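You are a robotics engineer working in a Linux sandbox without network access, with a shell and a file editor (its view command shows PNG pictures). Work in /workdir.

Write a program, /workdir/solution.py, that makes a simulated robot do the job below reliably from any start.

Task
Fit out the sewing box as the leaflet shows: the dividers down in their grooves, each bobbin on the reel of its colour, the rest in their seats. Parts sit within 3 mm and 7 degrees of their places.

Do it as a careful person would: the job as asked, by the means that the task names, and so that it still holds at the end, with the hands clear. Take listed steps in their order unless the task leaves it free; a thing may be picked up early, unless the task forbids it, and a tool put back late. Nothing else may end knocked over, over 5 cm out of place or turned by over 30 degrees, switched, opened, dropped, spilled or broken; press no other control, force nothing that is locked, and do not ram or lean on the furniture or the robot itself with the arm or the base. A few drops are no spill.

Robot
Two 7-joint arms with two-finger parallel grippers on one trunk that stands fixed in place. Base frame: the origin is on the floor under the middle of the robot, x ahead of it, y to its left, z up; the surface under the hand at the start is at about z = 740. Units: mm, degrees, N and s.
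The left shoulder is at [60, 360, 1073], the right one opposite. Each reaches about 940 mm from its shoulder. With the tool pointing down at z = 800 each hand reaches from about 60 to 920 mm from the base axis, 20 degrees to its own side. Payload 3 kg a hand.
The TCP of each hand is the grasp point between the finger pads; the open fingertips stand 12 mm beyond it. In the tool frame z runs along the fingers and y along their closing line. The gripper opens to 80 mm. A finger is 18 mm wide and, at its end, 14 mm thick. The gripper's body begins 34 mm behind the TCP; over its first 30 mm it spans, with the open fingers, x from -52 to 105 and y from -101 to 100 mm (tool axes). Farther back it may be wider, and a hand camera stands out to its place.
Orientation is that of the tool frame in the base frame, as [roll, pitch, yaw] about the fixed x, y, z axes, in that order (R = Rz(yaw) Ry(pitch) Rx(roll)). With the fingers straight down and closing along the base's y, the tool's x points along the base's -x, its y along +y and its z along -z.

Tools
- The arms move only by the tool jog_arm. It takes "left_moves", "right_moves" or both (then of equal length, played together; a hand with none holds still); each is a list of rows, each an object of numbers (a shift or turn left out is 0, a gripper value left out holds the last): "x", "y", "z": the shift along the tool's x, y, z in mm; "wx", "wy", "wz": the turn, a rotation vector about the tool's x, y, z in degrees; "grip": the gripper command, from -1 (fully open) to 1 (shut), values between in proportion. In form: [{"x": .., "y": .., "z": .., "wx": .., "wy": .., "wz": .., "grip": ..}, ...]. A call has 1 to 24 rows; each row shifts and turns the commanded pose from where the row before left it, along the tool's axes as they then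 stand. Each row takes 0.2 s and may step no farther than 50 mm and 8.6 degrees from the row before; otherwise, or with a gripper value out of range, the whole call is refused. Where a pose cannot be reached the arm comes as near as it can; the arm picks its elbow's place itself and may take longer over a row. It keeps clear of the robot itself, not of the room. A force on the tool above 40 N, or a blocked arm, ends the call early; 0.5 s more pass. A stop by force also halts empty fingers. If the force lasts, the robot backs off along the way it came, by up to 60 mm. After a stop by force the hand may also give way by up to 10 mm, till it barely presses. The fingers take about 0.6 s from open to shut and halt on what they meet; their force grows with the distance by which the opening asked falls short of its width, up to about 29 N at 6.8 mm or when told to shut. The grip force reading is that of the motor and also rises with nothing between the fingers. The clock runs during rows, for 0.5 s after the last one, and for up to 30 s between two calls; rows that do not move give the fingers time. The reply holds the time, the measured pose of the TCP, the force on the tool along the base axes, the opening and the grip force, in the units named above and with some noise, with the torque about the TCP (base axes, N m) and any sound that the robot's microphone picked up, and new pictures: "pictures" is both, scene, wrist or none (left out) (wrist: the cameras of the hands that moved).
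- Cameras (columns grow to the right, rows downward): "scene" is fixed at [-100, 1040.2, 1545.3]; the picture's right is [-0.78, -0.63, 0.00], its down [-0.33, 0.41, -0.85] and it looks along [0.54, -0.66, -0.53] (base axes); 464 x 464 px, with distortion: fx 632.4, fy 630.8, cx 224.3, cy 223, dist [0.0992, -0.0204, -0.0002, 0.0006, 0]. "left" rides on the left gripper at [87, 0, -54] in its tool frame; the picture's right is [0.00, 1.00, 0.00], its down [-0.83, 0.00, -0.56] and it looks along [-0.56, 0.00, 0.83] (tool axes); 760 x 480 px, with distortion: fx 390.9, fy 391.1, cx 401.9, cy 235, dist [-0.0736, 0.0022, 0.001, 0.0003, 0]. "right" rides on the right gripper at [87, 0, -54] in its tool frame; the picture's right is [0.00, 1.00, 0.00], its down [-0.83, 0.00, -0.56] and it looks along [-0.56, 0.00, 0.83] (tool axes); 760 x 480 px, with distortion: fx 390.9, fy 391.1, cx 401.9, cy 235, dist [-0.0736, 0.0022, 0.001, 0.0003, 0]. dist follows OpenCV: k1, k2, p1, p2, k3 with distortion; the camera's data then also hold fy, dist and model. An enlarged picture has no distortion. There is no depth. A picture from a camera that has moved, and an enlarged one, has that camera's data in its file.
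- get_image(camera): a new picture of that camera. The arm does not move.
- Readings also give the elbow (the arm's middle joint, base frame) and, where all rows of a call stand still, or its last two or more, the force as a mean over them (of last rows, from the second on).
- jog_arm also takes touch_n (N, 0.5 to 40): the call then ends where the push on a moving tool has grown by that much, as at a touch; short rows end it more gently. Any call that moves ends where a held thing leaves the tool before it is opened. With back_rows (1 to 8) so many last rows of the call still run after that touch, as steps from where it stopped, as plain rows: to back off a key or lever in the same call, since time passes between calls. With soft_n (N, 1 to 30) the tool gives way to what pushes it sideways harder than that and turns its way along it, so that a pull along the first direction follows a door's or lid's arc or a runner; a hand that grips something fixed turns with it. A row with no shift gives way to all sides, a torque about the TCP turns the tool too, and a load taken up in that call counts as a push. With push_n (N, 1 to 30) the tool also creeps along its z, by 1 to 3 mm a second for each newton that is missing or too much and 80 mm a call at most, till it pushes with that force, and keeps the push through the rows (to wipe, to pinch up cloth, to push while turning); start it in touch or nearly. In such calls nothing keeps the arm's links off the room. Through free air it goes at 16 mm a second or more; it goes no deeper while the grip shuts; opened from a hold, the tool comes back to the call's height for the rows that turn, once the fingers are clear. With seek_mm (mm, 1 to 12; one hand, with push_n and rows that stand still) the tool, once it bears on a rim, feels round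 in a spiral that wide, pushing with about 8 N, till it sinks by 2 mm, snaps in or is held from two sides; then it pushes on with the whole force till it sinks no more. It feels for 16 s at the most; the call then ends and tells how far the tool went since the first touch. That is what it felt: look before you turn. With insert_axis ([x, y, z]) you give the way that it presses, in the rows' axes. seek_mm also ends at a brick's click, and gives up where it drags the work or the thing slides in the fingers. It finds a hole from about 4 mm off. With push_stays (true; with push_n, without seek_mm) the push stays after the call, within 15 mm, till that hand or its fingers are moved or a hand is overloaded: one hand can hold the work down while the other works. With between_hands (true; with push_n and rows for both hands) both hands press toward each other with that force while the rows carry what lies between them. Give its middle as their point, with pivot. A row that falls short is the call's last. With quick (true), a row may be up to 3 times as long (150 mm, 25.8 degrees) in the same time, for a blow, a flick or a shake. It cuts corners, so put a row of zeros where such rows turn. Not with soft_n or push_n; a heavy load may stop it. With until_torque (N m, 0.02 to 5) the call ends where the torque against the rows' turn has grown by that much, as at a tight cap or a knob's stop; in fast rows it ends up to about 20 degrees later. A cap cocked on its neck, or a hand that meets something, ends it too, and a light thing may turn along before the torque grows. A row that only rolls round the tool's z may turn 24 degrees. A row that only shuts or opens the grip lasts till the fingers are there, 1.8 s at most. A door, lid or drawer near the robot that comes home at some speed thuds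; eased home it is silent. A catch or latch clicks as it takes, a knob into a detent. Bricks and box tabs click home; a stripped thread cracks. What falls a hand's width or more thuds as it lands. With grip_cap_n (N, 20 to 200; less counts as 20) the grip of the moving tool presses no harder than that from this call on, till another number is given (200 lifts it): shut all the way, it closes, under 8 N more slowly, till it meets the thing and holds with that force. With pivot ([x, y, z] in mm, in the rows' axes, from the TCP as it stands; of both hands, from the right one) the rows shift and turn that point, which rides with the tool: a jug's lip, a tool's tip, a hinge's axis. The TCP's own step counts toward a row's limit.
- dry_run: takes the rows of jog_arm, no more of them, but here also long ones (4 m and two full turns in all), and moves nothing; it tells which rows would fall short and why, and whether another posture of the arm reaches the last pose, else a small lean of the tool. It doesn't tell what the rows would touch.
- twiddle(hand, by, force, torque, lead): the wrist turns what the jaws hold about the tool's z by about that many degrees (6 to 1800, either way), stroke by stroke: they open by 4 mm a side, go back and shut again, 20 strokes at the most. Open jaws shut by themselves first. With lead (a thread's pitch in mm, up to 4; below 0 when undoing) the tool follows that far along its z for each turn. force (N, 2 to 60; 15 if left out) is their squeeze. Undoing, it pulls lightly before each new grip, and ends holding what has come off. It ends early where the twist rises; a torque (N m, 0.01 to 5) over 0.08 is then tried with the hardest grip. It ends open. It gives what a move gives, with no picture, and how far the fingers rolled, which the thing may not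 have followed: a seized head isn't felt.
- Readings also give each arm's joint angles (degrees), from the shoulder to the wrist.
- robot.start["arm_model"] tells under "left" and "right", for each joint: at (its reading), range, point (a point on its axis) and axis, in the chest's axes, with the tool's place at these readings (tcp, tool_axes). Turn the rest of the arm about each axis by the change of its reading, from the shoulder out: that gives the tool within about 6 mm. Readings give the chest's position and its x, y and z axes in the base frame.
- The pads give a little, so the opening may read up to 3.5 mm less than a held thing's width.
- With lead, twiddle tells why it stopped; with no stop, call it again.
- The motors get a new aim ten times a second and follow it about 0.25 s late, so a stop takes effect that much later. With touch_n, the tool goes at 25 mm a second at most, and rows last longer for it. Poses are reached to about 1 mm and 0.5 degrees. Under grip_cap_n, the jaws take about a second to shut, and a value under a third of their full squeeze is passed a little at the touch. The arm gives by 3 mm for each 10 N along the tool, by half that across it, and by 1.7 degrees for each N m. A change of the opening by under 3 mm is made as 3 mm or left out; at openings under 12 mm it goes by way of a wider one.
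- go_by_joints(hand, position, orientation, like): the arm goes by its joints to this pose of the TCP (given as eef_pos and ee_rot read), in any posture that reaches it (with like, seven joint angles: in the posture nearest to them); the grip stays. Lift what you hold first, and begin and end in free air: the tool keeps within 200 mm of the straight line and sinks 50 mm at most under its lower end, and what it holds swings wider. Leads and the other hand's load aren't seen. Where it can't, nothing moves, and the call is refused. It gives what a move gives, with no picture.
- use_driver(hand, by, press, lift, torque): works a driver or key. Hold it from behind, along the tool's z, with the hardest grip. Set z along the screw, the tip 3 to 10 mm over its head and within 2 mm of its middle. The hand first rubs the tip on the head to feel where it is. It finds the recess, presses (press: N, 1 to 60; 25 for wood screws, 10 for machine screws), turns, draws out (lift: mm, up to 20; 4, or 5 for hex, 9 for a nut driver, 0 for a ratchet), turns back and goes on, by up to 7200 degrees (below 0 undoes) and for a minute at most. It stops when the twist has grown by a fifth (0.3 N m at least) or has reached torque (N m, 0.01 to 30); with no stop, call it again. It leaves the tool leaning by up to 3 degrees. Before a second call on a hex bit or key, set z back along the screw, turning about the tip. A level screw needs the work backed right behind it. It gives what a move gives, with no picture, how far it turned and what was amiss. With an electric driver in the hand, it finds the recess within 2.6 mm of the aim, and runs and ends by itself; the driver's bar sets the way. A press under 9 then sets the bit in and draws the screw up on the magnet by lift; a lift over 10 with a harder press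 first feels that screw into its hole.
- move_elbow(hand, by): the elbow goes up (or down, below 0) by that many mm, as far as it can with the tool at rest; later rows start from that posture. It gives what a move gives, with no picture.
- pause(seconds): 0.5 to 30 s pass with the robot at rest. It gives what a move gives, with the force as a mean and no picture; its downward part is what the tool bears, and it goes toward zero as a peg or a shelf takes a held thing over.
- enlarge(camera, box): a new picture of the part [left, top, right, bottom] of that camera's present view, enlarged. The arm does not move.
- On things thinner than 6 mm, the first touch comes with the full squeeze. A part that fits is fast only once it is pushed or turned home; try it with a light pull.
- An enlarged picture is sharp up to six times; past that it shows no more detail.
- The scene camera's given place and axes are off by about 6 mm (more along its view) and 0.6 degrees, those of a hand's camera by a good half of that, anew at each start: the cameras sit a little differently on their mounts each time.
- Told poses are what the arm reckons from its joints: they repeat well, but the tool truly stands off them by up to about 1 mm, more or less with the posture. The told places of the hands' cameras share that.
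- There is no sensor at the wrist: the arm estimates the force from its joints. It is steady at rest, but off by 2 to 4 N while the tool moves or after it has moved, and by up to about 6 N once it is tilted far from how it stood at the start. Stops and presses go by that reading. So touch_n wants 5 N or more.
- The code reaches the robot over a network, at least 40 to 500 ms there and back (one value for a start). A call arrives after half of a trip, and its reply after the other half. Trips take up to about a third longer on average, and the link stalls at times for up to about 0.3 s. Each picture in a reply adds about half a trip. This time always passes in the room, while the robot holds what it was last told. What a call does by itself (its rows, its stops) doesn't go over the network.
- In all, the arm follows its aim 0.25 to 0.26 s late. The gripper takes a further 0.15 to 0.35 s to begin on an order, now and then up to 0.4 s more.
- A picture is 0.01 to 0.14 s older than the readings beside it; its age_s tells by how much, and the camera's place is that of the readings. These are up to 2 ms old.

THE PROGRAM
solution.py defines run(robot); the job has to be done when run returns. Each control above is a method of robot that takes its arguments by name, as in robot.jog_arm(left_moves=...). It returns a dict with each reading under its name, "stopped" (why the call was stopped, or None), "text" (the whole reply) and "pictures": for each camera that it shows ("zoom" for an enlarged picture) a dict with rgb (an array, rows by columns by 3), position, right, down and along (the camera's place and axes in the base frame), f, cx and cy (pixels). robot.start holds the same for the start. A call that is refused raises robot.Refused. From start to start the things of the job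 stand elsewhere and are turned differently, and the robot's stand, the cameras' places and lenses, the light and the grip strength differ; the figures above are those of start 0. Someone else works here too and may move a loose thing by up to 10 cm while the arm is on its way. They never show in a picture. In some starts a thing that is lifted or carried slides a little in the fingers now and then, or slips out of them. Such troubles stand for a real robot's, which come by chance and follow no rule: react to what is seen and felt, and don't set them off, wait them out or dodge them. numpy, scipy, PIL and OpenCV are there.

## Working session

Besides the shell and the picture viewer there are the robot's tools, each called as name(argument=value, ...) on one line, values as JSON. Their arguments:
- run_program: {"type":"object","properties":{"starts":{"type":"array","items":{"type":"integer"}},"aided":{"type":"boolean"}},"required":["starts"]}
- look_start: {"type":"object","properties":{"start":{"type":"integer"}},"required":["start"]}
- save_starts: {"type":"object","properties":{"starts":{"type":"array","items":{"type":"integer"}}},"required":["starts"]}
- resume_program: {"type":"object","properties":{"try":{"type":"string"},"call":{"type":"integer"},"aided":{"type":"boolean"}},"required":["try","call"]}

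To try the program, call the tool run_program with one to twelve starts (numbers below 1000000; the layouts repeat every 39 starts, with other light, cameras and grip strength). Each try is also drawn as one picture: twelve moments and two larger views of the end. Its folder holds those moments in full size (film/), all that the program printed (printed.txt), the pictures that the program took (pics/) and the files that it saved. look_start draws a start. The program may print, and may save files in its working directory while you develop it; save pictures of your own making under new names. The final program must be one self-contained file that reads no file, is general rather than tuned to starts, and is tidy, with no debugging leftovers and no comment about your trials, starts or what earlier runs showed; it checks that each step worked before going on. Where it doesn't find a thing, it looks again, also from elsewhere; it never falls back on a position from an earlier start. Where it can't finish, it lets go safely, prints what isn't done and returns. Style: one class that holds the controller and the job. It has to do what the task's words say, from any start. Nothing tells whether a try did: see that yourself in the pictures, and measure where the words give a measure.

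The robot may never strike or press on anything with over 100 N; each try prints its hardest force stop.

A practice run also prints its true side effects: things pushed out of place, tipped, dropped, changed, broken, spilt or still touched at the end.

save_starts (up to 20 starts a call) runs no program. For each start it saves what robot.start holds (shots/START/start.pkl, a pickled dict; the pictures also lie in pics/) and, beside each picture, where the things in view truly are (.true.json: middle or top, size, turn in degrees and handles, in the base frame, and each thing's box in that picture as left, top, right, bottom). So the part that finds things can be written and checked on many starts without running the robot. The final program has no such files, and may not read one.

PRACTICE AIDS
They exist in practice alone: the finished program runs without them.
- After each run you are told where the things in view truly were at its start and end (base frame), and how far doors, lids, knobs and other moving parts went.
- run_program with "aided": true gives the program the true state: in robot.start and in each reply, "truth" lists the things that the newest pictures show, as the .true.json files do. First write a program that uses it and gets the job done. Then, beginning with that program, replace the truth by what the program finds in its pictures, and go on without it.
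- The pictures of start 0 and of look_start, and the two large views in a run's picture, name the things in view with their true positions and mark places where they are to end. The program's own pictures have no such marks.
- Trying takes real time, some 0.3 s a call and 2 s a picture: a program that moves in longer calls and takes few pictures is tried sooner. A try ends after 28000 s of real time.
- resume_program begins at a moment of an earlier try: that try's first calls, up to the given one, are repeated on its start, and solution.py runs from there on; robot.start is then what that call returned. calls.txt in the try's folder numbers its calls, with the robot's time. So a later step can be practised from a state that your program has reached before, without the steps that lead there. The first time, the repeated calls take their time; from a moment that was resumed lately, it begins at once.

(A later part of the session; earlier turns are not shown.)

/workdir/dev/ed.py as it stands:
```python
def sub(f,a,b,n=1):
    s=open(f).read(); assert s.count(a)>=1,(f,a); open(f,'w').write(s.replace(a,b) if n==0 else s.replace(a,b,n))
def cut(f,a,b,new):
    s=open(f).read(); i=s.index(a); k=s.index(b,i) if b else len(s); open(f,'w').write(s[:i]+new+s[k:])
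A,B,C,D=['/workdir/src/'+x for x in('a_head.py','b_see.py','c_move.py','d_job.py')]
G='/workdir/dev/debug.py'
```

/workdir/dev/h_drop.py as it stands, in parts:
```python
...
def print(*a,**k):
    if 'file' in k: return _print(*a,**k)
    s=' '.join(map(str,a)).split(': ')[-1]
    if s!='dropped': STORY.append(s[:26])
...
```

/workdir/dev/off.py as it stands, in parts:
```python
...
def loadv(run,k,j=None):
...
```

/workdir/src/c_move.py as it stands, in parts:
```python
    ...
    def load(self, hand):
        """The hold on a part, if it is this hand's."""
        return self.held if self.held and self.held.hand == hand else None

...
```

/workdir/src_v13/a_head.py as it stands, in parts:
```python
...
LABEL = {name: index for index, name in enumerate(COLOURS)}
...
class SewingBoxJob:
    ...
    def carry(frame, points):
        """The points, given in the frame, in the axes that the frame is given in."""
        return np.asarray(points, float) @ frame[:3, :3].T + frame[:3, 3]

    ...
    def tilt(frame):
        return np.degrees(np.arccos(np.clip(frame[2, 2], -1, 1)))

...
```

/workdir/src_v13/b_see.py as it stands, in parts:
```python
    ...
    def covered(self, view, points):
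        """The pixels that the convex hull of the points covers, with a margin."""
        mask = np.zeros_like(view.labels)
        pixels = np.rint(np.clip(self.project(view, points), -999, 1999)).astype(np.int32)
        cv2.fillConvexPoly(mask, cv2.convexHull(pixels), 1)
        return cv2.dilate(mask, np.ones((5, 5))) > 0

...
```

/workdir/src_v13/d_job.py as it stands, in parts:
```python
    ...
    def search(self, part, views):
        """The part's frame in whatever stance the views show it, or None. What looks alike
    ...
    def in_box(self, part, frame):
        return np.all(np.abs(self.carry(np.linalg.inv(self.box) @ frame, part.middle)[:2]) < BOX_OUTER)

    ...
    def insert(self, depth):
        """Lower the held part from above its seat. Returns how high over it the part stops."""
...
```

```bash
cd /workdir; cat src/a_head.py; sed -n 268,372p src/b_see.py
```

```text
"""Fit out the sewing box in the leaflet's order: dividers, reels, bobbins, then the rest.

Units are mm and degrees. A hand's pose is [x, y, z, yaw, pitch, roll], with the fingers
straight down at zero angles. A thing's frame is a 4 x 4 matrix with its origin in the middle
of its foot and its z pointing up.
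"""
from contextlib import suppress
from itertools import product
from types import SimpleNamespace

import cv2
import numpy as np
from scipy.spatial import KDTree
from scipy.spatial.transform import Rotation

TABLE = 740.0
UP = np.array([0.0, 0.0, 1.0])
DOWN = np.diag([-1.0, 1.0, -1.0])
MAP_LOW, MAP_HIGH, MAP_STEP = np.array([220.0, -520.0]), np.array([1130.0, 760.0]), 2.5
STEEPNESS = 1.75  # of what stands beside the table

# The arms, and the hand as blocks (x from, x to, y from, y to, lowest z) in the tool frame.
SHOULDER = {"left": np.array([60.0, 360.0, 1073.0]), "right": np.array([60.0, -360.0, 1073.0])}
TWIST = {"left": (-195, 105), "right": (-105, 195)}
PARK = {"left": (400, 520, 1050, 0, 0, 0), "right": (400, -420, 1050, 0, 0, 0)}
SHORTEST_STRETCH, LONGEST_STRETCH = 200.0, 715.0  # from the shoulder to the wrist
FINGERTIP = 12.0
HANDOVER = (480, 60, 920)
HAND_BLOCKS = ((-21, 21, 0, 102, -34), (-33, 33, 0, 102, -52), (-53, 0, 0, 18, -44),
               (0, 106, 0, 15, -34), (-55, 55, 0, 55, -95))
FINGER_BLOCKS = ((-9, 9, 0, 14, 12), (-10, 10, 0, 17, -4), (-10, 10, 0, 20, -7.5),
                 (-11, 11, 0, 23.5, -11), (-11, 11, 0, 27, -15))
PAD_EDGES = (((8.96, 1, 10.1), (8.96, 9.47, 10.1)), ((8.96, 9.47, 10.1), (9.29, 9.34, -5.5)),
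             ((9.29, 8, -5.5), (-7.65, 8, -5.5)), ((-7.65, 8, -5.5), (-7.65, 1, -5.5)))

# Each colour is a stretch of (log R/G, log B/G), counted from the colour of the table.
COLOURS = {
    "table": ((-0.02, 0.03), (0.03, -0.03)), "pale": ((0.13, -0.13), (0.23, -0.26)),
    "wood": ((0.33, -0.40), (0.47, -0.65)), "walnut": ((0.42, -0.28), (0.57, -0.48)),
    "red": ((0.70, -0.10), (1.40, -0.17)), "pink": ((0.45, 0.07), (0.60, 0.07)),
    "purple": ((0.22, 0.25), (0.55, 0.75)), "blue": ((-0.13, 0.14), (-0.35, 0.20)),
    "teal": ((-0.30, -0.13), (-1.00, -0.14)), "green": ((-0.10, -0.38), (-0.50, -0.75)),
    "yellow": ((0.26, -0.65), (0.33, -1.45)),
}
LABEL = {name: index for index, name in enumerate(COLOURS)}

# The box, in its own frame.
BOX_OUTER, BOX_INNER, BOX_ROUNDING = (140, 85), (131, 76), 1.0
BOX_UNDERSIDE, BOX_FLOOR, BOX_TOP = 1.8, 12.0, 37.8
PIN_X = {"red": -109, "yellow": -68, "green": -20, "blue": 68, "purple": 109}
PIN_Y, PIN_RADIUS, PIN_TOP = 40, 2.5, 68
HOLDERS = {  # x, y, outer radius, top
    "needle tube": (21, 40, 11.5, 28), "thimble": (88, -39, 6.5, 28),
    "pincushion": (0, -39, 29, 18), "tape measure": (-88, -39, 26, 18),
}
DIVIDER_THICKNESS, DIVIDER_HEIGHT, GROOVE_X, NOTCH_WIDTH = 4.0, 26.0, 45.0, 4.6
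RACK_SLOT, RACK_TOP = 6.0, 15.0

# Round parts: the visible profile as (radius, height, colour up to here), the width between
# the pads, and the height of the TCP over the foot.
REEL = ((13.5, 0), (13.5, 2), (12.5, 2), (12.5, 38), (13.5, 38), (13.5, 40)), 27, 37
BOBBIN = ((10.3, 0), (10.3, 1.2), (9.6, 1.2), (9.6, 10.5), (10.3, 10.5), (10.3, 11.7)), 21, 14.5
OTHERS = {
    "thimble": (((10.4, 0, "pale"), (8, 21.6, "pale"), (5, 22.7, "pale"), (2, 23.2, "pale")), 19, 19),
    "needle tube": (((7, 0, "pink"), (8, 1, "pink"), (8, 44, "pink"), (8.7, 44, "pale"),
                     (8.7, 60.5, "pale"), (4.5, 64, "pale")), 18, 53),
    "pincushion": (((25, 0, "wood"), (25, 13, "wood"), (23, 15, "red"), (26.5, 22, "red"),
                    (27, 29, "red"), (24, 36, "red"), (17, 41, "red"), (8, 43.5, "red")), 54, 34),
    "tape measure": (((20, 0, "teal"), (22, 2, "teal"), (22, 18, "teal"), (20, 20, "teal"),
                      (5, 20, "teal"), (4.5, 20, "pale")), 44, 22),
}

# A part's state: where it was last, whether that is known well enough to reach for it, the
# tries to take it and to drag it free, and whether it sits in its place.
UNTOUCHED = {"frame": None, "known": False, "tries": 0, "drags": 0, "done": False}


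class SewingBoxJob:
    """The controller and the job."""

    def __init__(self, robot):
        self.robot = robot
        self.troubles = (RuntimeError, ValueError, robot.Refused)
        self.read = dict(robot.start)
        self.aim = {hand: np.zeros(6) for hand in SHOULDER}
        self.aim = {hand: self.measured(hand) for hand in SHOULDER}
        self.told_mount, self.mount, self.table_colour = {}, {}, {}
        for hand in SHOULDER:
            camera = self.camera_frame(robot.start["pictures"][hand])
            self.told_mount[hand] = np.linalg.inv(self.tool(self.aim[hand])) @ camera
            self.mount[hand] = self.told_mount[hand]
        self.palette = self.make_palette()
        self.parts = self.make_parts()
        self.box = None
        self.table = self.room = None
        self.held = None
        self.clutter = np.zeros((0, 3))
        self.mishaps = {hand: [] for hand in SHOULDER}

    # ---------------------------------------------------------------- geometry

    @staticmethod
    def frame(origin, angles=(0, 0, 0)):
        out = np.eye(4)
        out[:3, :3] = Rotation.from_euler("ZYX", angles, degrees=True).as_matrix()
        out[:3, 3] = origin
        return out

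    def tool(self, pose):
        """The tool's frame at the pose."""
        out = self.frame(pose[:3], pose[3:])
        out[:3, :3] = out[:3, :3] @ DOWN
        return out

    @staticmethod
    def carry(frame, points):
        """The points, given in the frame, in the axes that the frame is given in."""
        return np.asarray(points, float) @ frame[:3, :3].T + frame[:3, 3]

    @staticmethod
    def nudged(frame, step, axes=np.eye(3), pivot=(0, 0, 0)):
        """The frame shifted along the axes by step[:3] and turned about them by step[3:],
        round a point of its own."""
        out = frame.copy()
        out[:3, :3] = cv2.Rodrigues(np.radians(axes @ step[3:]))[0] @ frame[:3, :3]
        out[:3, 3] += axes @ step[:3] + (frame - out)[:3, :3] @ pivot
        return out

    def turned(self, part, frame, turn):
        """The part's frame after a turn about its middle and its own axes."""
        return self.nudged(frame, np.r_[0, 0, 0, turn], frame[:3, :3], part.middle)

    @staticmethod
    def angles(axes):
        return Rotation.from_matrix(axes[:3, :3]).as_euler("ZYX", degrees=True)

    @staticmethod
    def tilt(frame):
        return np.degrees(np.arccos(np.clip(frame[2, 2], -1, 1)))

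    @staticmethod
    def heading(vector):
        return np.degrees(np.arctan2(vector[1], vector[0]))

    @staticmethod
    def ring(x, y, radius, z, count=36):
        angle = np.linspace(0, 2 * np.pi, count, endpoint=False)
        return np.c_[x + radius * np.cos(angle), y + radius * np.sin(angle), np.full(count, z)]

    # ---------------------------------------------------------------- the parts

    def make_parts(self):
        """All parts in the leaflet's order, each with its seat in the box's frame."""
        parts = [self.make_divider("long divider", 268.6, 0, 0),
                 self.make_divider("first short divider", 158.6, -GROOVE_X, 90),
                 self.make_divider("second short divider", 158.6, GROOVE_X, 90)]
        for kind, (profile, width, hold), level in (("reel", REEL, 0), ("bobbin", BOBBIN, 40)):
            for colour, x in PIN_X.items():
                painted = [(*corner, colour) for corner in profile]
                parts.append(self.make_round(f"{colour} {kind}", painted, width, hold,
                                             (x, PIN_Y, BOX_FLOOR + level), PIN_TOP))
        for name, (profile, width, hold) in OTHERS.items():
            x, y, _, top = HOLDERS[name]
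            parts.append(self.make_round(name, profile, width, hold, (x, y, BOX_FLOOR), top))
        return parts

    def make_divider(self, name, length, x, yaw):
        """A divider as points on its faces; its entry is the height at which it meets the box."""
        half = np.array([length, DIVIDER_THICKNESS, DIVIDER_HEIGHT]) / 2
        points, normals = [], []
        for axis, sign in product(range(3), (1, -1)):
            steps = [np.linspace(-size, size, int(size) + 1) for size in half]
            steps[axis] = [sign * half[axis]]
            points += product(*steps)
            normals += [sign * np.eye(3)[axis]] * (len(points) - len(normals))
        hull = list(product(np.linspace(-half[0], half[0], 60), (-half[1], half[1]), (0, half[2], 2 * half[2])))
        return SimpleNamespace(
            name=name, round=False, steel=False, length=length, long=x == 0, middle=UP * half[2],
            points=np.array(points) + UP * half[2], normals=np.array(normals), hull=np.array(hull),
            labels=np.full(len(points), LABEL["wood"]), width=DIVIDER_THICKNESS, hold=24, entry=BOX_TOP,
            seat=self.frame((x, 0, BOX_FLOOR), (yaw, 0, 0)), **UNTOUCHED)

    def make_round(self, name, profile, width, hold, seat, entry):
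        """A round part as points on its surface, with normals as long as the area they stand for."""
        corners = [(0, *profile[0][1:]), *profile, (0, *profile[-1][1:])]
        points, normals, labels = [], [], []
        for low, high in zip(corners, corners[1:]):
            rise = np.subtract(high[:2], low[:2])
            count = int(np.linalg.norm(rise) / 1.5) + 2
            for radius, z in np.linspace(low[:2], high[:2], count):
                points.append(self.ring(0, 0, radius, z, 72))
                normals.append(self.ring(0, 0, rise[1], -rise[0], 72) * radius / count)
                labels += [LABEL[high[2]]] * 72
        points = np.vstack(points)
        return SimpleNamespace(
            name=name, round=True, steel=name == "thimble", either_way=entry == PIN_TOP,
            middle=UP * profile[-1][1] / 2, points=points, normals=np.vstack(normals), hull=points[::7],
            labels=np.array(labels), colour=LABEL[profile[len(profile) // 2 - 1][2]], width=width, hold=hold,
            entry=entry, seat=self.frame(seat), **UNTOUCHED)
        for name in HOLDERS.keys() - done:
            x, y, radius, top = HOLDERS[name]
            out = self.ring(0, 0, 1, 0, 10 + int(radius))
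            heights = np.where(out @ (eye - (x, y, 0)) > radius, BOX_FLOOR, top)
            points = (x, y, 0) + radius * out + heights[:, None] * UP
            lines.append(np.c_[points, np.cross(UP, out), np.tile((-0.8, 0, 1), (len(out), 1))])
        return np.vstack(lines)

    def divider_edges(self, part, eye):
        """Those edges of the board that lie between a face in view and a hidden one."""
        half = np.array([part.length, DIVIDER_THICKNESS, DIVIDER_HEIGHT]) / 2
        middle = UP * half[2]
        lines = []
        for (a, b), (sign_a, sign_b) in product(((0, 1), (1, 2), (2, 0)), product((1, -1), repeat=2)):
            out_a, out_b = sign_a * np.eye(3)[a], sign_b * np.eye(3)[b]
            shows_a, shows_b = (eye - middle) @ out_a > half[a], (eye - middle) @ out_b > half[b]
            if shows_a != shows_b:
                along = np.cross(out_a, out_b) * half * (1 if shows_a else -1)
                centre = middle + (out_a + out_b) * half
                lines.append(self.line(centre - along, centre + along, (0, 0, 0), 4))
        for x, side in product((GROOVE_X, -GROOVE_X) * part.long, (1, -1)):
            if abs(eye[0] - x) > 0.3 * eye[2] > 2 * abs(eye[1]):
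                lip = np.array([x + side * NOTCH_WIDTH / 2, 0, DIVIDER_HEIGHT - 1.2])
                lines.append(self.line(lip - (0, 1.5 * side, 0), lip + (0, 1.5 * side, 0), (0.6, 0.6, 0.5)))
        return np.vstack(lines)

    def slide_to_marks(self, part, view, frame):
        """Shift a held divider's frame lengthwise to where its cross edges show best: both lips
        of the dark notch below the camera, or else the foot of its end against the box's floor."""
        side = np.sign((self.camera(view) - frame)[:3, 3] @ frame[:3, 0])
        if part.long:
            marks = [(GROOVE_X + lip * NOTCH_WIDTH / 2, DIVIDER_HEIGHT - 1.2, (-0.3 * lip, 0, lip))
                     for lip in (1, -1)]
        else:
            marks = [(part.length / 2, 0, (-1, 0, 1))]
        shifts = np.arange(-9, 9, 0.1)[:, None] * frame[:3, 0]
        logs, score = np.log(view.image + 4), 0
        for (x, z, contrast), y, beyond in product(marks, (-1, 0, 1), (-0.7, -0.3, 0.3, 0.7)):
            pixels = self.project(view, self.carry(frame, (side * (x + beyond), y, z)) + shifts)
            colours = cv2.remap(logs, pixels[None].astype(np.float32), None, cv2.INTER_LINEAR)[0]
            score += np.sign(beyond) * colours @ contrast
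        return self.nudged(frame, np.r_[shifts[np.argmax(score)], 0, 0, 0])

    def outline(self, part, view, frame):
        """Indices of the part's points on the outline of its colours in the view, in order round it."""
        shown = np.flatnonzero(self.coloured(part, frame))
        pixels = self.project(view, self.carry(frame, part.points[shown]))
        pixels -= pixels.mean(axis=0)
        pixels = pixels @ np.linalg.cholesky(np.linalg.inv(pixels.T @ pixels + np.eye(2)))
        sector = np.floor(np.arctan2(-pixels[:, 1], pixels[:, 0]) * 30 / np.pi)
        order = np.lexsort((np.sum(pixels ** 2, axis=1), sector))
        return shown[order[np.r_[np.diff(sector[order]) > 0, True]]]

    def part_edges(self, part):
        """A function that gives the part's edges for a view, as align needs it."""
        def edges_of(view, frame, eye):
            if not part.round:
                return self.divider_edges(part, eye)
            points = part.points[self.outline(part, view, frame)]
            return np.c_[points, np.roll(points, -1, 0) - np.roll(points, 1, 0), np.zeros_like(points)]
        return edges_of

    # ---------------------------------------------------------------- finding things

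    @staticmethod
    def coloured(part, frame):
        """Which of the part's points show their colour: steel mirrors the table, except where
        it faces upward."""
        return (part.normals @ frame[2, :3] > 0.6 * np.linalg.norm(part.normals, axis=1)) | (not part.steel)

    def facing(self, part, view, frame):
        """How much of the view each of the part's points takes up with its colour."""
        eye = self.carry(np.linalg.inv(frame), self.camera(view)[:3, 3])
        return np.maximum(np.sum(part.normals * (eye - part.points), axis=1), 0) * self.coloured(part, frame)

    def likeness(self, part, frame, views):
        """Near 1 where the views show the part's colours within its outline and not around it."""
        total = weight = 0
        points = self.carry(frame, part.points)
        for view in views:
            area = self.facing(part, view, frame)[::5]
            seen = area * self.visible(view, points[::5]) / (area.sum() + 1e-9)
            if seen.sum() < 0.3:
                continue
            right = self.labels_at(view, points[::5]) == part.labels[::5]
            rim = self.outline(part, view, frame)
            tangents = points[np.roll(rim, -1)] - points[np.roll(rim, 1)]
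            pixels, _, normals = self.edge_normals(view, points[rim], tangents)
            band = pixels + normals * np.array([2.5, 5])[:, None, None]
            spilt = (self.sample(view.labels, band) == part.labels[rim]) & self.visible(view, points[rim])
            total += seen @ right - seen.sum() * spilt.mean()
            weight += seen.sum()
        return total / max(weight, 0.8)

    def climb(self, part, frame, views, steps, axes=np.eye(3)):
        """Shift and turn the frame by ever smaller steps as long as the likeness grows."""
        best = self.likeness(part, frame, views)
        moves = [sign * row for row in np.diag(steps) if row.any() for sign in (1, -1)]
        for size in (1, 0.5, 0.25):
            for _ in range(8):
                trials = [self.nudged(frame, size * move, axes, part.middle) for move in moves]
                scores = [self.likeness(part, trial, views) for trial in trials]
                if max(scores) <= best:
                    break
                best, frame = max(scores), trials[np.argmax(scores)]
```

```bash
cd /workdir; ls dev; ls runs/064_start6019 | head -20
```

```text
D.pkl
X.pkl
b_old.py
build.py
c1.py
cal.py
col.py
debug.py
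ed.py
fing.py
fv.py
geo.py
h_deep.py
h_drop.py
h_free.py
h_slide.py
h_stat.py
h_stuck.py
h_views.py
head.py
ins.py
lastviews.py
lg.sh
lint.py
m.py
mkset.py
mont.py
motion.py
off.py
par.sh
pm.py
prof.py
set.pkl
ss.py
st.py
t1.py
t10.py
t11.py
t12.py
t13.py
t14.py
t15.py
t16.py
t17.py
t18.py
t19.py
t2.py
t20.py
t21.py
t22.py
t23.py
t24.py
t25.py
t26.py
t27.py
t28.py
t29.py
t3.py
t30.py
t31.py
t32.py
t33.py
t34.py
t35.py
t36.py
t37.py
t38.py
t39.py
t4.py
t40.py
t41.py
t42.py
t43.py
t44.pkl
t44.py
t45.py
t46.py
t47.py
t5.py
t50.py
t51.py
t52.py
t53.py
t54.py
t55.py
t56.py
t57.py
t58.py
t59.py
t6.py
t60.py
t61.py
t62.py
t63.pkl
t63.py
t64.py
t65.py
t66.py
t7.py
t8.py
t9.py
vis.py
calls.txt
film
film.png
pics
printed.txt
solution.py
```

```bash
cd /workdir; cat dev/off.py dev/pm.py; for t in 58 59 60 61 62 65 66; do echo "--- t$t"; head -40 dev/t$t.py; done; ls runs/064_start6019/pics | head -8; cat runs/064_start6019/pics/305_*.json; sed -n 1,12p runs/064_start6019/calls.txt | cut -c1-300
```

```text
import sys,glob,pickle,time,numpy as np,cv2
np.set_printoptions(precision=2,suppress=True,linewidth=200)
src=''.join(open(f).read() for f in sorted(glob.glob('/workdir/src/*.py')))
S={};exec(compile(src,'core','exec'),S);globals().update({k:v for k,v in S.items() if not k.startswith('__')})
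allt=pickle.load(open('/workdir/allt.pkl','rb'))
def job(s):
    return SewingBoxJob(SimpleNamespace(Refused=KeyError,start=pickle.load(open(f'/workdir/shots/{s%39}/start.pkl','rb'))))
def view8(j,s,k):
    h,p,r=pickle.load(open(f'/workdir/runs/008_start{s}/p{k:02d}.pkl','rb'));j.read.update(r);return j.make_view(h,p)
PAL=np.array([(90,120,150),(220,220,210),(200,160,100),(90,50,30),(230,30,30),(240,120,190),(110,40,200),(40,160,255),(0,190,170),(40,170,40),(250,230,0)],np.uint8)
from PIL import Image, ImageDraw
def loadv(run,k,j=None):
    h,p,r,st=pickle.load(open(f'/workdir/runs/{run}/v{k:03d}.pkl','rb'));p['rgb']=cv2.imdecode(p['rgb'],1)
    if j is None:
        j=job(0)
        for a in('aim','mount','told_mount','table_colour','box'): setattr(j,a,st[a])
        for q in j.parts: q.frame,q.done=st['parts'][q.name]
        j.P={q.name:q for q in j.parts}
        if st['held']: j.held=SimpleNamespace(part=j.P[st['held'][0]],grasp=st['held'][1])
        ss=sorted(glob.glob(f'/workdir/runs/{run}/s*.pkl'))
        ss=[s for s in ss if 'solution' not in s]
        if ss: _,j.table,j.room,j.clutter=pickle.load(open(ss[0],'rb'))
    j.read.update(r);v=j.make_view(h,p);v.rgb=p['rgb'];return j,v
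def over(j,v,pts,size=500,centre=None,half=None,extra=()):
    """crop round the points, with them drawn"""
    u=j.project(v,pts)[j.visible(v,pts)]
    c=(u.min(0)+u.max(0))/2 if centre is None else np.array(centre,float);half=half or (u.max(0)-u.min(0)).max()/2+15
    k=size/2/half;A=np.array([[-k,0,size/2+k*c[0]],[0,-k,size/2+k*c[1]]]);im=cv2.warpAffine(v.rgb,A,(size,size),flags=cv2.INTER_CUBIC)
    for P,col in((pts,(255,255,0)),*extra):
        for q in j.project(v,P)[j.visible(v,P)]@A[:,:2].T+A[:,2]: cv2.circle(im,(int(q[0]*16),int(q[1]*16)),20,col,-1,cv2.LINE_AA,4)
    return im
def sheet(ims,cols):
    ims=list(ims)+[ims[0]*0]*(-len(ims)%cols)
    Image.fromarray(np.vstack([np.hstack(ims[i:i+cols]) for i in range(0,len(ims),cols)])).save('/workdir/pics/a.png')
def epts(j,p,v,f): return j.carry(f,j.part_edges(p)(v,f,j.carry(np.linalg.inv(f),j.camera(v)[:3,3]))[:,:3])
def dif(a,b,ax=np.eye(3)): return np.r_[ax.T@(b-a)[:3,3],ax.T@Rotation.from_matrix(b[:3,:3]@a[:3,:3].T).as_rotvec(degrees=True)]
import sys,glob,cv2,numpy as np
# montage of program pictures: RUN cols crop(l,t,r,b|-) scale k...
d='/workdir/runs/'+sys.argv[1];cols=int(sys.argv[2]);c=sys.argv[3];sc=float(sys.argv[4])
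ims=[]
for k in sys.argv[5:]:
    im=cv2.imread(glob.glob(f'{d}/pics/{int(k):03d}_*.png')[0])
    if c!='-':
        l,t,r,b=map(int,c.split(','));im=im[t:b,l:r]
    im=cv2.resize(im,None,fx=sc,fy=sc,interpolation=cv2.INTER_CUBIC);cv2.putText(im,k,(5,20),0,0.7,(0,255,255),2);ims.append(im)
while len(ims)%cols: ims.append(np.zeros_like(ims[0]))
cv2.imwrite('/workdir/pics/a.png',np.vstack([np.hstack(ims[i:i+cols]) for i in range(0,len(ims),cols)]))
--- t58
from off import *
import os
a,n=int(sys.argv[1]),int(sys.argv[2])
for d in sorted(glob.glob('/workdir/runs/03[78]_*')+glob.glob('/workdir/runs/04[1-9]_*'))[a::n]:
    if not os.path.exists(d+'/log.txt'): continue
    run=d.split('/')[-1];ks=sorted(int(f[-7:-4]) for f in glob.glob(d+'/v*.pkl'))
    s0=min(int(f[-7:-4]) for f in glob.glob(d+'/s[0-9]*.pkl'));k1=[k for k in ks if k>s0][0]
    j,_=loadv(run,k1);j.held=None;st=pickle.load(open(f'{d}/s{s0:03d}.pkl','rb'))[0];j.box=st['box']
    vs=[loadv(run,k,j)[1] for k in ks[:8]]
    for p in j.parts: p.frame=None;p.done=False
    t=time.time();j.find_dividers([p for p in j.parts if not p.round],vs);out=[];low=[]
    for p in sorted(j.parts,key=lambda p:-p.middle[2]):
        if p.round:
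            c=j.cleared_for(p,vs);ag,f=j.find_round(p,c);p.frame=f if ag>0.9 else None;low.append((round(ag,2),p.name))
            old=st['parts'][p.name][0]
            if p.frame is None or old is None or np.linalg.norm(old-p.frame)>1.5: out.append((p.name,round(ag,2),None if p.frame is None or old is None else round(np.linalg.norm(old-p.frame),1)))
    print(run,round(time.time()-t),'s',min(low),out,flush=True)
--- t59
from off import *
cases=pickle.load(open('/workdir/dev/set.pkl','rb'))
for i,(run,name,ks,c,tilt) in enumerate(cases):
    if 'tape' not in name: continue
    j,v=loadv(run,ks[0]);vs=[v]+[loadv(run,k,j)[1] for k in ks[1:]];p=j.P[name]
    f=j.search(p,vs)
    if f is None: print(i,None);continue
    cl=j.cleared_for(p,vs);print(i,run,tilt,round(j.tilt(f)),round(j.likeness(p,f,cl)-j.likeness(p,j.turned(p,f,(180,0,0)),cl),3))
--- t60
from off import *
cases=pickle.load(open('/workdir/dev/set.pkl','rb'));ims=[]
for i in (80,12,13,17):
    run,name,ks,c,tilt=cases[i]
    j,v=loadv(run,ks[0]);vs=[v]+[loadv(run,k,j)[1] for k in ks[1:]];p=j.P[name];cl=j.cleared_for(p,vs)
    for ag,f in(j.find_round(p,cl),j.find_fallen_round(p,cl)):
        print(i,round(ag,2),round(j.likeness(p,f,cl),2),j.carry(f,p.middle)-c,round(j.tilt(f)))
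    f=j.frame(np.r_[c[:2],TABLE])
    for v in vs[:2]: ims.append(over(j,v,epts(j,p,v,f),400))
sheet(ims,4)
--- t61
from off import *
import os
cases=pickle.load(open('/workdir/dev/set.pkl','rb'))
profs={'old':((20,0),(22,2),(22,18),(20,20)),'a':((19.5,0),(21.3,2),(21.3,18),(19.5,20)),'b':((19,0),(20.7,2),(21.6,18),(20,20)),'c':((19,0),(20,2),(21.3,18.5),(20,20)),'d':((19,0),(21,2),(21,18.5),(20,20))}
j=job(0);M={n:j.make_round('tape measure',[(*c,'teal') for c in pr]+[(5,20,'teal'),(4.5,20,'pale')],44,22,(-88,-39,12),18) for n,pr in profs.items()}
R={k:{n:[] for n in M} for k in('search','pin','held','sits')}
for i in(80,81,12,13,17,52,53):
    run,name,ks,c,tilt=cases[i];j,v=loadv(run,ks[0]);vs=[v]+[loadv(run,k,j)[1] for k in ks[1:]]
    for n,p in M.items():
        ag,f=j.refine(p,j.frame(np.r_[c[:2],TABLE]),vs,(2,2,0,0,0,0));l=j.likeness(p,f,vs);R['search'][n].append((ag-l,l,np.linalg.norm(f[:2,3]-c[:2])))
for d in sorted(glob.glob('/workdir/runs/03[78]_*')):
    run=d.split('/')[-1];prev='';name=''
    for l in open(d+'/log.txt'):
        if '=====' in l: name=' '.join(l.split()[1:-1])
        if l.startswith('#'): k=int(l.split()[0][1:])
        if 'tape' in name and ('align pinpoint' in l or 'align check_held' in l or 'sits tape measure True 1' in l):
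            j,v=loadv(run,k);t=[t for t in j.read['truth'] if 'tape' in t['name']]
            if not t: continue
            c=np.array(t[0]['centre'])
            for n,p in M.items():
                if 'pinpoint' in l:
                    like,f=j.climb(p,j.frame(np.r_[c[:2],TABLE]),[v],(3,3,0,0,0,0));f,met=j.align([v],j.part_edges(p),f,(2,2,0,0,0,0),(4,2));key='pin'
                elif 'held' in l: f,met=j.align([v],j.part_edges(p),v.tool@j.held.grasp,(1,.5,.5,.3,.5,0),(6,4,2),v.tool[:3,:3]);like=j.likeness(p,f,[v]);key='held'
                else: f,met=j.align([v],j.part_edges(p),j.box@p.seat,(1,1,0,0,0,0),(4,2));like=j.likeness(p,f,[v]);key='sits'
                R[key][n].append((met,like,np.linalg.norm((j.carry(f,p.middle)-c)[:2])))
for k in R:
    for n in M: a=np.array(R[k][n]);print(k,n,len(a),a.mean(0),a[:,:2].min(0),a[:,2].max().round(2))
--- t62
from off import *
import os
# replay rescue plans of run 044: which of the takes that stopped are still planned?
for d in sorted(glob.glob('/workdir/runs/044_*')):
    run=d.split('/')[-1];L=open(d+'/log.txt').read().split('\n');k=None
    for i,l in enumerate(L):
        if l.startswith('#') and os.path.exists(f'{d}/v{int(l.split()[0][1:]):03d}.pkl'): k=int(l.split()[0][1:])
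        if l.startswith('    found') and L[i+1].startswith('      take') and 'divider' not in l:
            name=l[10:l.index('[')].strip()
            j,v=loadv(run,k-2);vs=[v]+[loadv(run,q,j)[1] for q in(k-1,k)];p=j.P[name];j.held=None
            p.frame=j.search(p,vs)
            if p.frame is None or not j.in_box(p,p.frame): continue
            stopped=any(x.rstrip().endswith('touch') for x in L[i+2:i+5])
            t=time.time();pl=j.plan_rescue(p);t=time.time()-t
            obs=j.obstacles(p,near=p.frame[:3,3])
            print(run[9:],k,name,'STOP' if stopped else 'ok',L[i+1][L[i+1].index('['):].replace('  ',' '),'->',None if pl is None else (pl[1].round(),round(min(j.clearance(j.raised(pl[1],z),pl[2],obs) for z in range(1,45,2)),1)),round(t),flush=True)
--- t65
# wrist-shoulder distance of all logged poses
import sys,re; sys.path.insert(0,'/workdir/dev')
from off import *
j=job(0);rows=[]
for f in sorted(glob.glob('/workdir/runs/0*/log.txt')):
    if int(f.split('/')[-2][:3])<19: continue
    for l in open(f):
        m=re.match(r'#(\d+) t\S+ (\w) n(\d+) .*?p\[(.*?)\] r\[(.*?)\]',l)
        if not m: continue
        h='left' if m[2]=='l' else 'right';p=np.array(eval(m[4]));r=np.array(eval(m[5]))
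        T=Rotation.from_euler('xyz',r,degrees=True).as_matrix();pose=np.r_[p,j.angles(T@DOWN)]
        w=j.wrist(h,pose)-SHOULDER[h]
        rows.append((np.linalg.norm(w),np.linalg.norm(w[:2]),w[2],f.split('/')[-2],int(m[1]),h[0],pose.round()))
d=np.array([r[0] for r in rows]);print(len(d),np.histogram(d,[0,200,210,220,225,230,235,240,245,250,260,270,280,300,330,2000]))
seen={}
for r in sorted(rows,key=lambda r:r[0]):
    if r[0]<262 and seen.setdefault(r[3],0)<3:
        seen[r[3]]+=1;print(round(r[0]),round(r[1]),round(r[2]),*r[3:])
--- t66
# nominal plans: v12 against the present source
import sys; sys.path.insert(0,'/workdir/dev')
from t63 import *
O={};exec(compile(''.join(open(f).read() for f in sorted(glob.glob('/workdir/src_v12/*.py'))),'old','exec'),O)
def plans(j):
    out=[]
    for p in j.parts:
        if p.frame is not None:
            pl=j.plan_standing(p)
            if pl:
                h,pose,g=pl;gap,sp=j.plan(h,p,j.plain_grasp(p,round(pose[4])) if p.round else g,j.box@p.seat,(p.width,p.width+5),4)
                out.append((p.name,h,int(round(pose[3])),int(round(pose[4])),gap>0,None if sp is None else int(sp[3])))
            else: out.append((p.name,None))
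        p.frame=j.box@p.seat;p.done=True
    return out
def one(run):
    a=plans(load(run));j=load(run);j.__class__=O['SewingBoxJob'];b=plans(j)
    return [(run[-9:],y,x) for x,y in zip(a,b) if x!=y]
if __name__=='__main__':
    runs=sorted(glob.glob('/workdir/runs/037_*')+glob.glob('/workdir/runs/038_*')+glob.glob('/workdir/runs/04[1-4]_*')+glob.glob('/workdir/runs/055_*'))
    runs=list({int(r.split('start')[1])%39:r for r in runs if glob.glob(r+'/s0*.pkl')}.values());print(len(runs))
    with Pool(2) as P:
        for r in sum(P.map(one,runs,1),[]): print(*r)
000_left.json
000_left.png
000_right.json
000_right.png
000_scene.json
000_scene.png
002_left.json
002_left.png
{"position": [388.1, -203.9, 955.8], "right": [-0.4188, 0.9081, 0.0002], "down": [0.7422, 0.3423, 0.5761], "along": [0.5232, 0.2415, -0.8173], "f": 390.9, "cx": 401.9, "cy": 235.0, "fy": 391.1, "dist": [-0.0736, 0.0022, 0.001, 0.0003, 0], "model": "radial", "age_s": 0.037}1 3.7 s jog_arm
2 6.9 s jog_arm
3 10.9 s jog_arm
4 14.2 s jog_arm
5 18.2 s jog_arm
6 22.9 s jog_arm
7 25.9 s jog_arm
8 29.5 s jog_arm
9 33.0 s jog_arm
10 36.6 s jog_arm
11 44.2 s jog_arm
12 48.8 s jog_arm
```

```bash
cd /workdir; nproc; cat > dev/t67.py <<'EOF'
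# look-alike test: paint a part out of the survey views; the search must then find nothing
import sys; sys.path.insert(0,'/workdir/dev')
from off import *
import os
from multiprocessing import Pool
cv2.setNumThreads(1)
def one(d):
    run=d.split('/')[-1];ks=sorted(int(f[-7:-4]) for f in glob.glob(d+'/v*.pkl'))
    s0=min(int(f[-7:-4]) for f in glob.glob(d+'/s[0-9]*.pkl'));k1=[k for k in ks if k>s0][0]
    j,_=loadv(run,k1);j.held=None;st=pickle.load(open(f'{d}/s{s0:03d}.pkl','rb'))[0];j.box=st['box']
    vs=[loadv(run,k,j)[1] for k in ks[:8]]
    for p in j.parts: p.frame=st['parts'][p.name][0];p.done=False
    out=[];t=time.time()
    for p in j.parts:
        if not p.round or p.frame is None or not any(w in p.name for w in sys.argv[2].split(',')): continue
        ws=[]
        for v in vs:
            w=SimpleNamespace(**{**vars(v),'labels':v.labels.copy()})
            m=j.covered(v,j.carry(p.frame,p.hull))
            w.labels[m]=LABEL['table']
            w.image=cv2.inpaint(np.clip(v.image,0,255).astype(np.uint8),m.astype(np.uint8),3,cv2.INPAINT_TELEA).astype(np.float32) if m.any() and m.mean()<0.2 else v.image
            ws.append(w)
        f=j.search(p,ws)
        if f is not None:
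            c=j.carry(f,p.middle)
            near=min(((np.linalg.norm((j.carry(o.frame,o.middle)-c)[:2]),o.name) for o in j.parts if o.frame is not None))
            out.append((p.name,c.round().tolist(),round(j.tilt(f)),near[1],round(near[0]),'box' if j.in_box(p,f) else ''))
    print(run,round(time.time()-t),'s',out,flush=True)
if __name__=='__main__':
    runs=[d for d in sorted(glob.glob('/workdir/runs/'+sys.argv[1]+'_*')) if glob.glob(d+'/s[0-9]*.pkl')]
    with Pool(2) as P: P.map(one,runs,1)
EOF
OMP_NUM_THREADS=1 OPENBLAS_NUM_THREADS=1 timeout 500 python3 dev/t67.py 038 "green bobbin"
```

```text
2
038_start1067 5 s [('green bobbin', [882.0, -246.0, 778.0], 0, 'pincushion', 5, '')]
038_start1027 6 s [('green bobbin', [527.0, -148.0, 773.0], 90, 'pincushion', 6, '')]
038_start624 8 s [('green bobbin', [586.0, -13.0, 774.0], 90, 'pincushion', 1, '')]
038_start664 8 s [('green bobbin', [800.0, -133.0, 773.0], 90, 'pincushion', 6, '')]
038_start704 6 s [('green bobbin', [549.0, -138.0, 773.0], 90, 'pincushion', 3, '')]
038_start744 8 s [('green bobbin', [602.0, -158.0, 771.0], 90, 'pincushion', 5, '')]
038_start784 7 s [('green bobbin', [521.0, 17.0, 772.0], 90, 'pincushion', 3, '')]
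038_start825 6 s [('green bobbin', [722.0, -321.0, 773.0], 90, 'pincushion', 2, '')]
038_start865 8 s [('green bobbin', [750.0, -239.0, 773.0], 90, 'pincushion', 5, '')]
038_start906 7 s [('green bobbin', [582.0, -298.0, 774.0], 90, 'pincushion', 2, '')]
038_start946 6 s [('green bobbin', [559.0, -143.0, 772.0], 59, 'pincushion', 6, '')]
038_start986 6 s [('green bobbin', [458.0, -201.0, 771.0], 90, 'pincushion', 4, '')]
```

```bash
cd /workdir; PYTHONPATH=dev python3 - <<'EOF'
from ed import *
sub(A,'''                    (27, 29, "red"), (24, 36, "red"), (17, 41, "red"), (8, 43.5, "red")), 54, 34),''',
'''                    (27, 29, "red"), (24, 36, "red"), (17, 41, "red"), (8, 43.5, "red"),
                    (4, 43.5, "green")), 54, 34),''')
EOF
OMP_NUM_THREADS=1 OPENBLAS_NUM_THREADS=1 timeout 570 python3 dev/t67.py 038 "bobbin,reel,thimble,tube,pincushion,tape"
```

```text
038_start1067 142 s [('yellow bobbin', [737.0, 184.0, 758.0], 0, 'yellow bobbin', 200, 'box')]
038_start1027 151 s []
038_start624 138 s [('yellow bobbin', [511.0, 215.0, 762.0], 90, 'purple bobbin', 170, 'box')]
038_start664 164 s [('yellow bobbin', [437.0, 132.0, 758.0], 0, 'green bobbin', 201, 'box')]
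038_start704 136 s [('yellow bobbin', [673.0, 109.0, 758.0], 0, 'purple bobbin', 115, 'box'), ('thimble', [1026.0, -48.0, 752.0], 0, 'blue bobbin', 179, '')]
038_start744 127 s [('yellow bobbin', [456.0, 307.0, 762.0], 90, 'second short divider', 154, 'box')]
```

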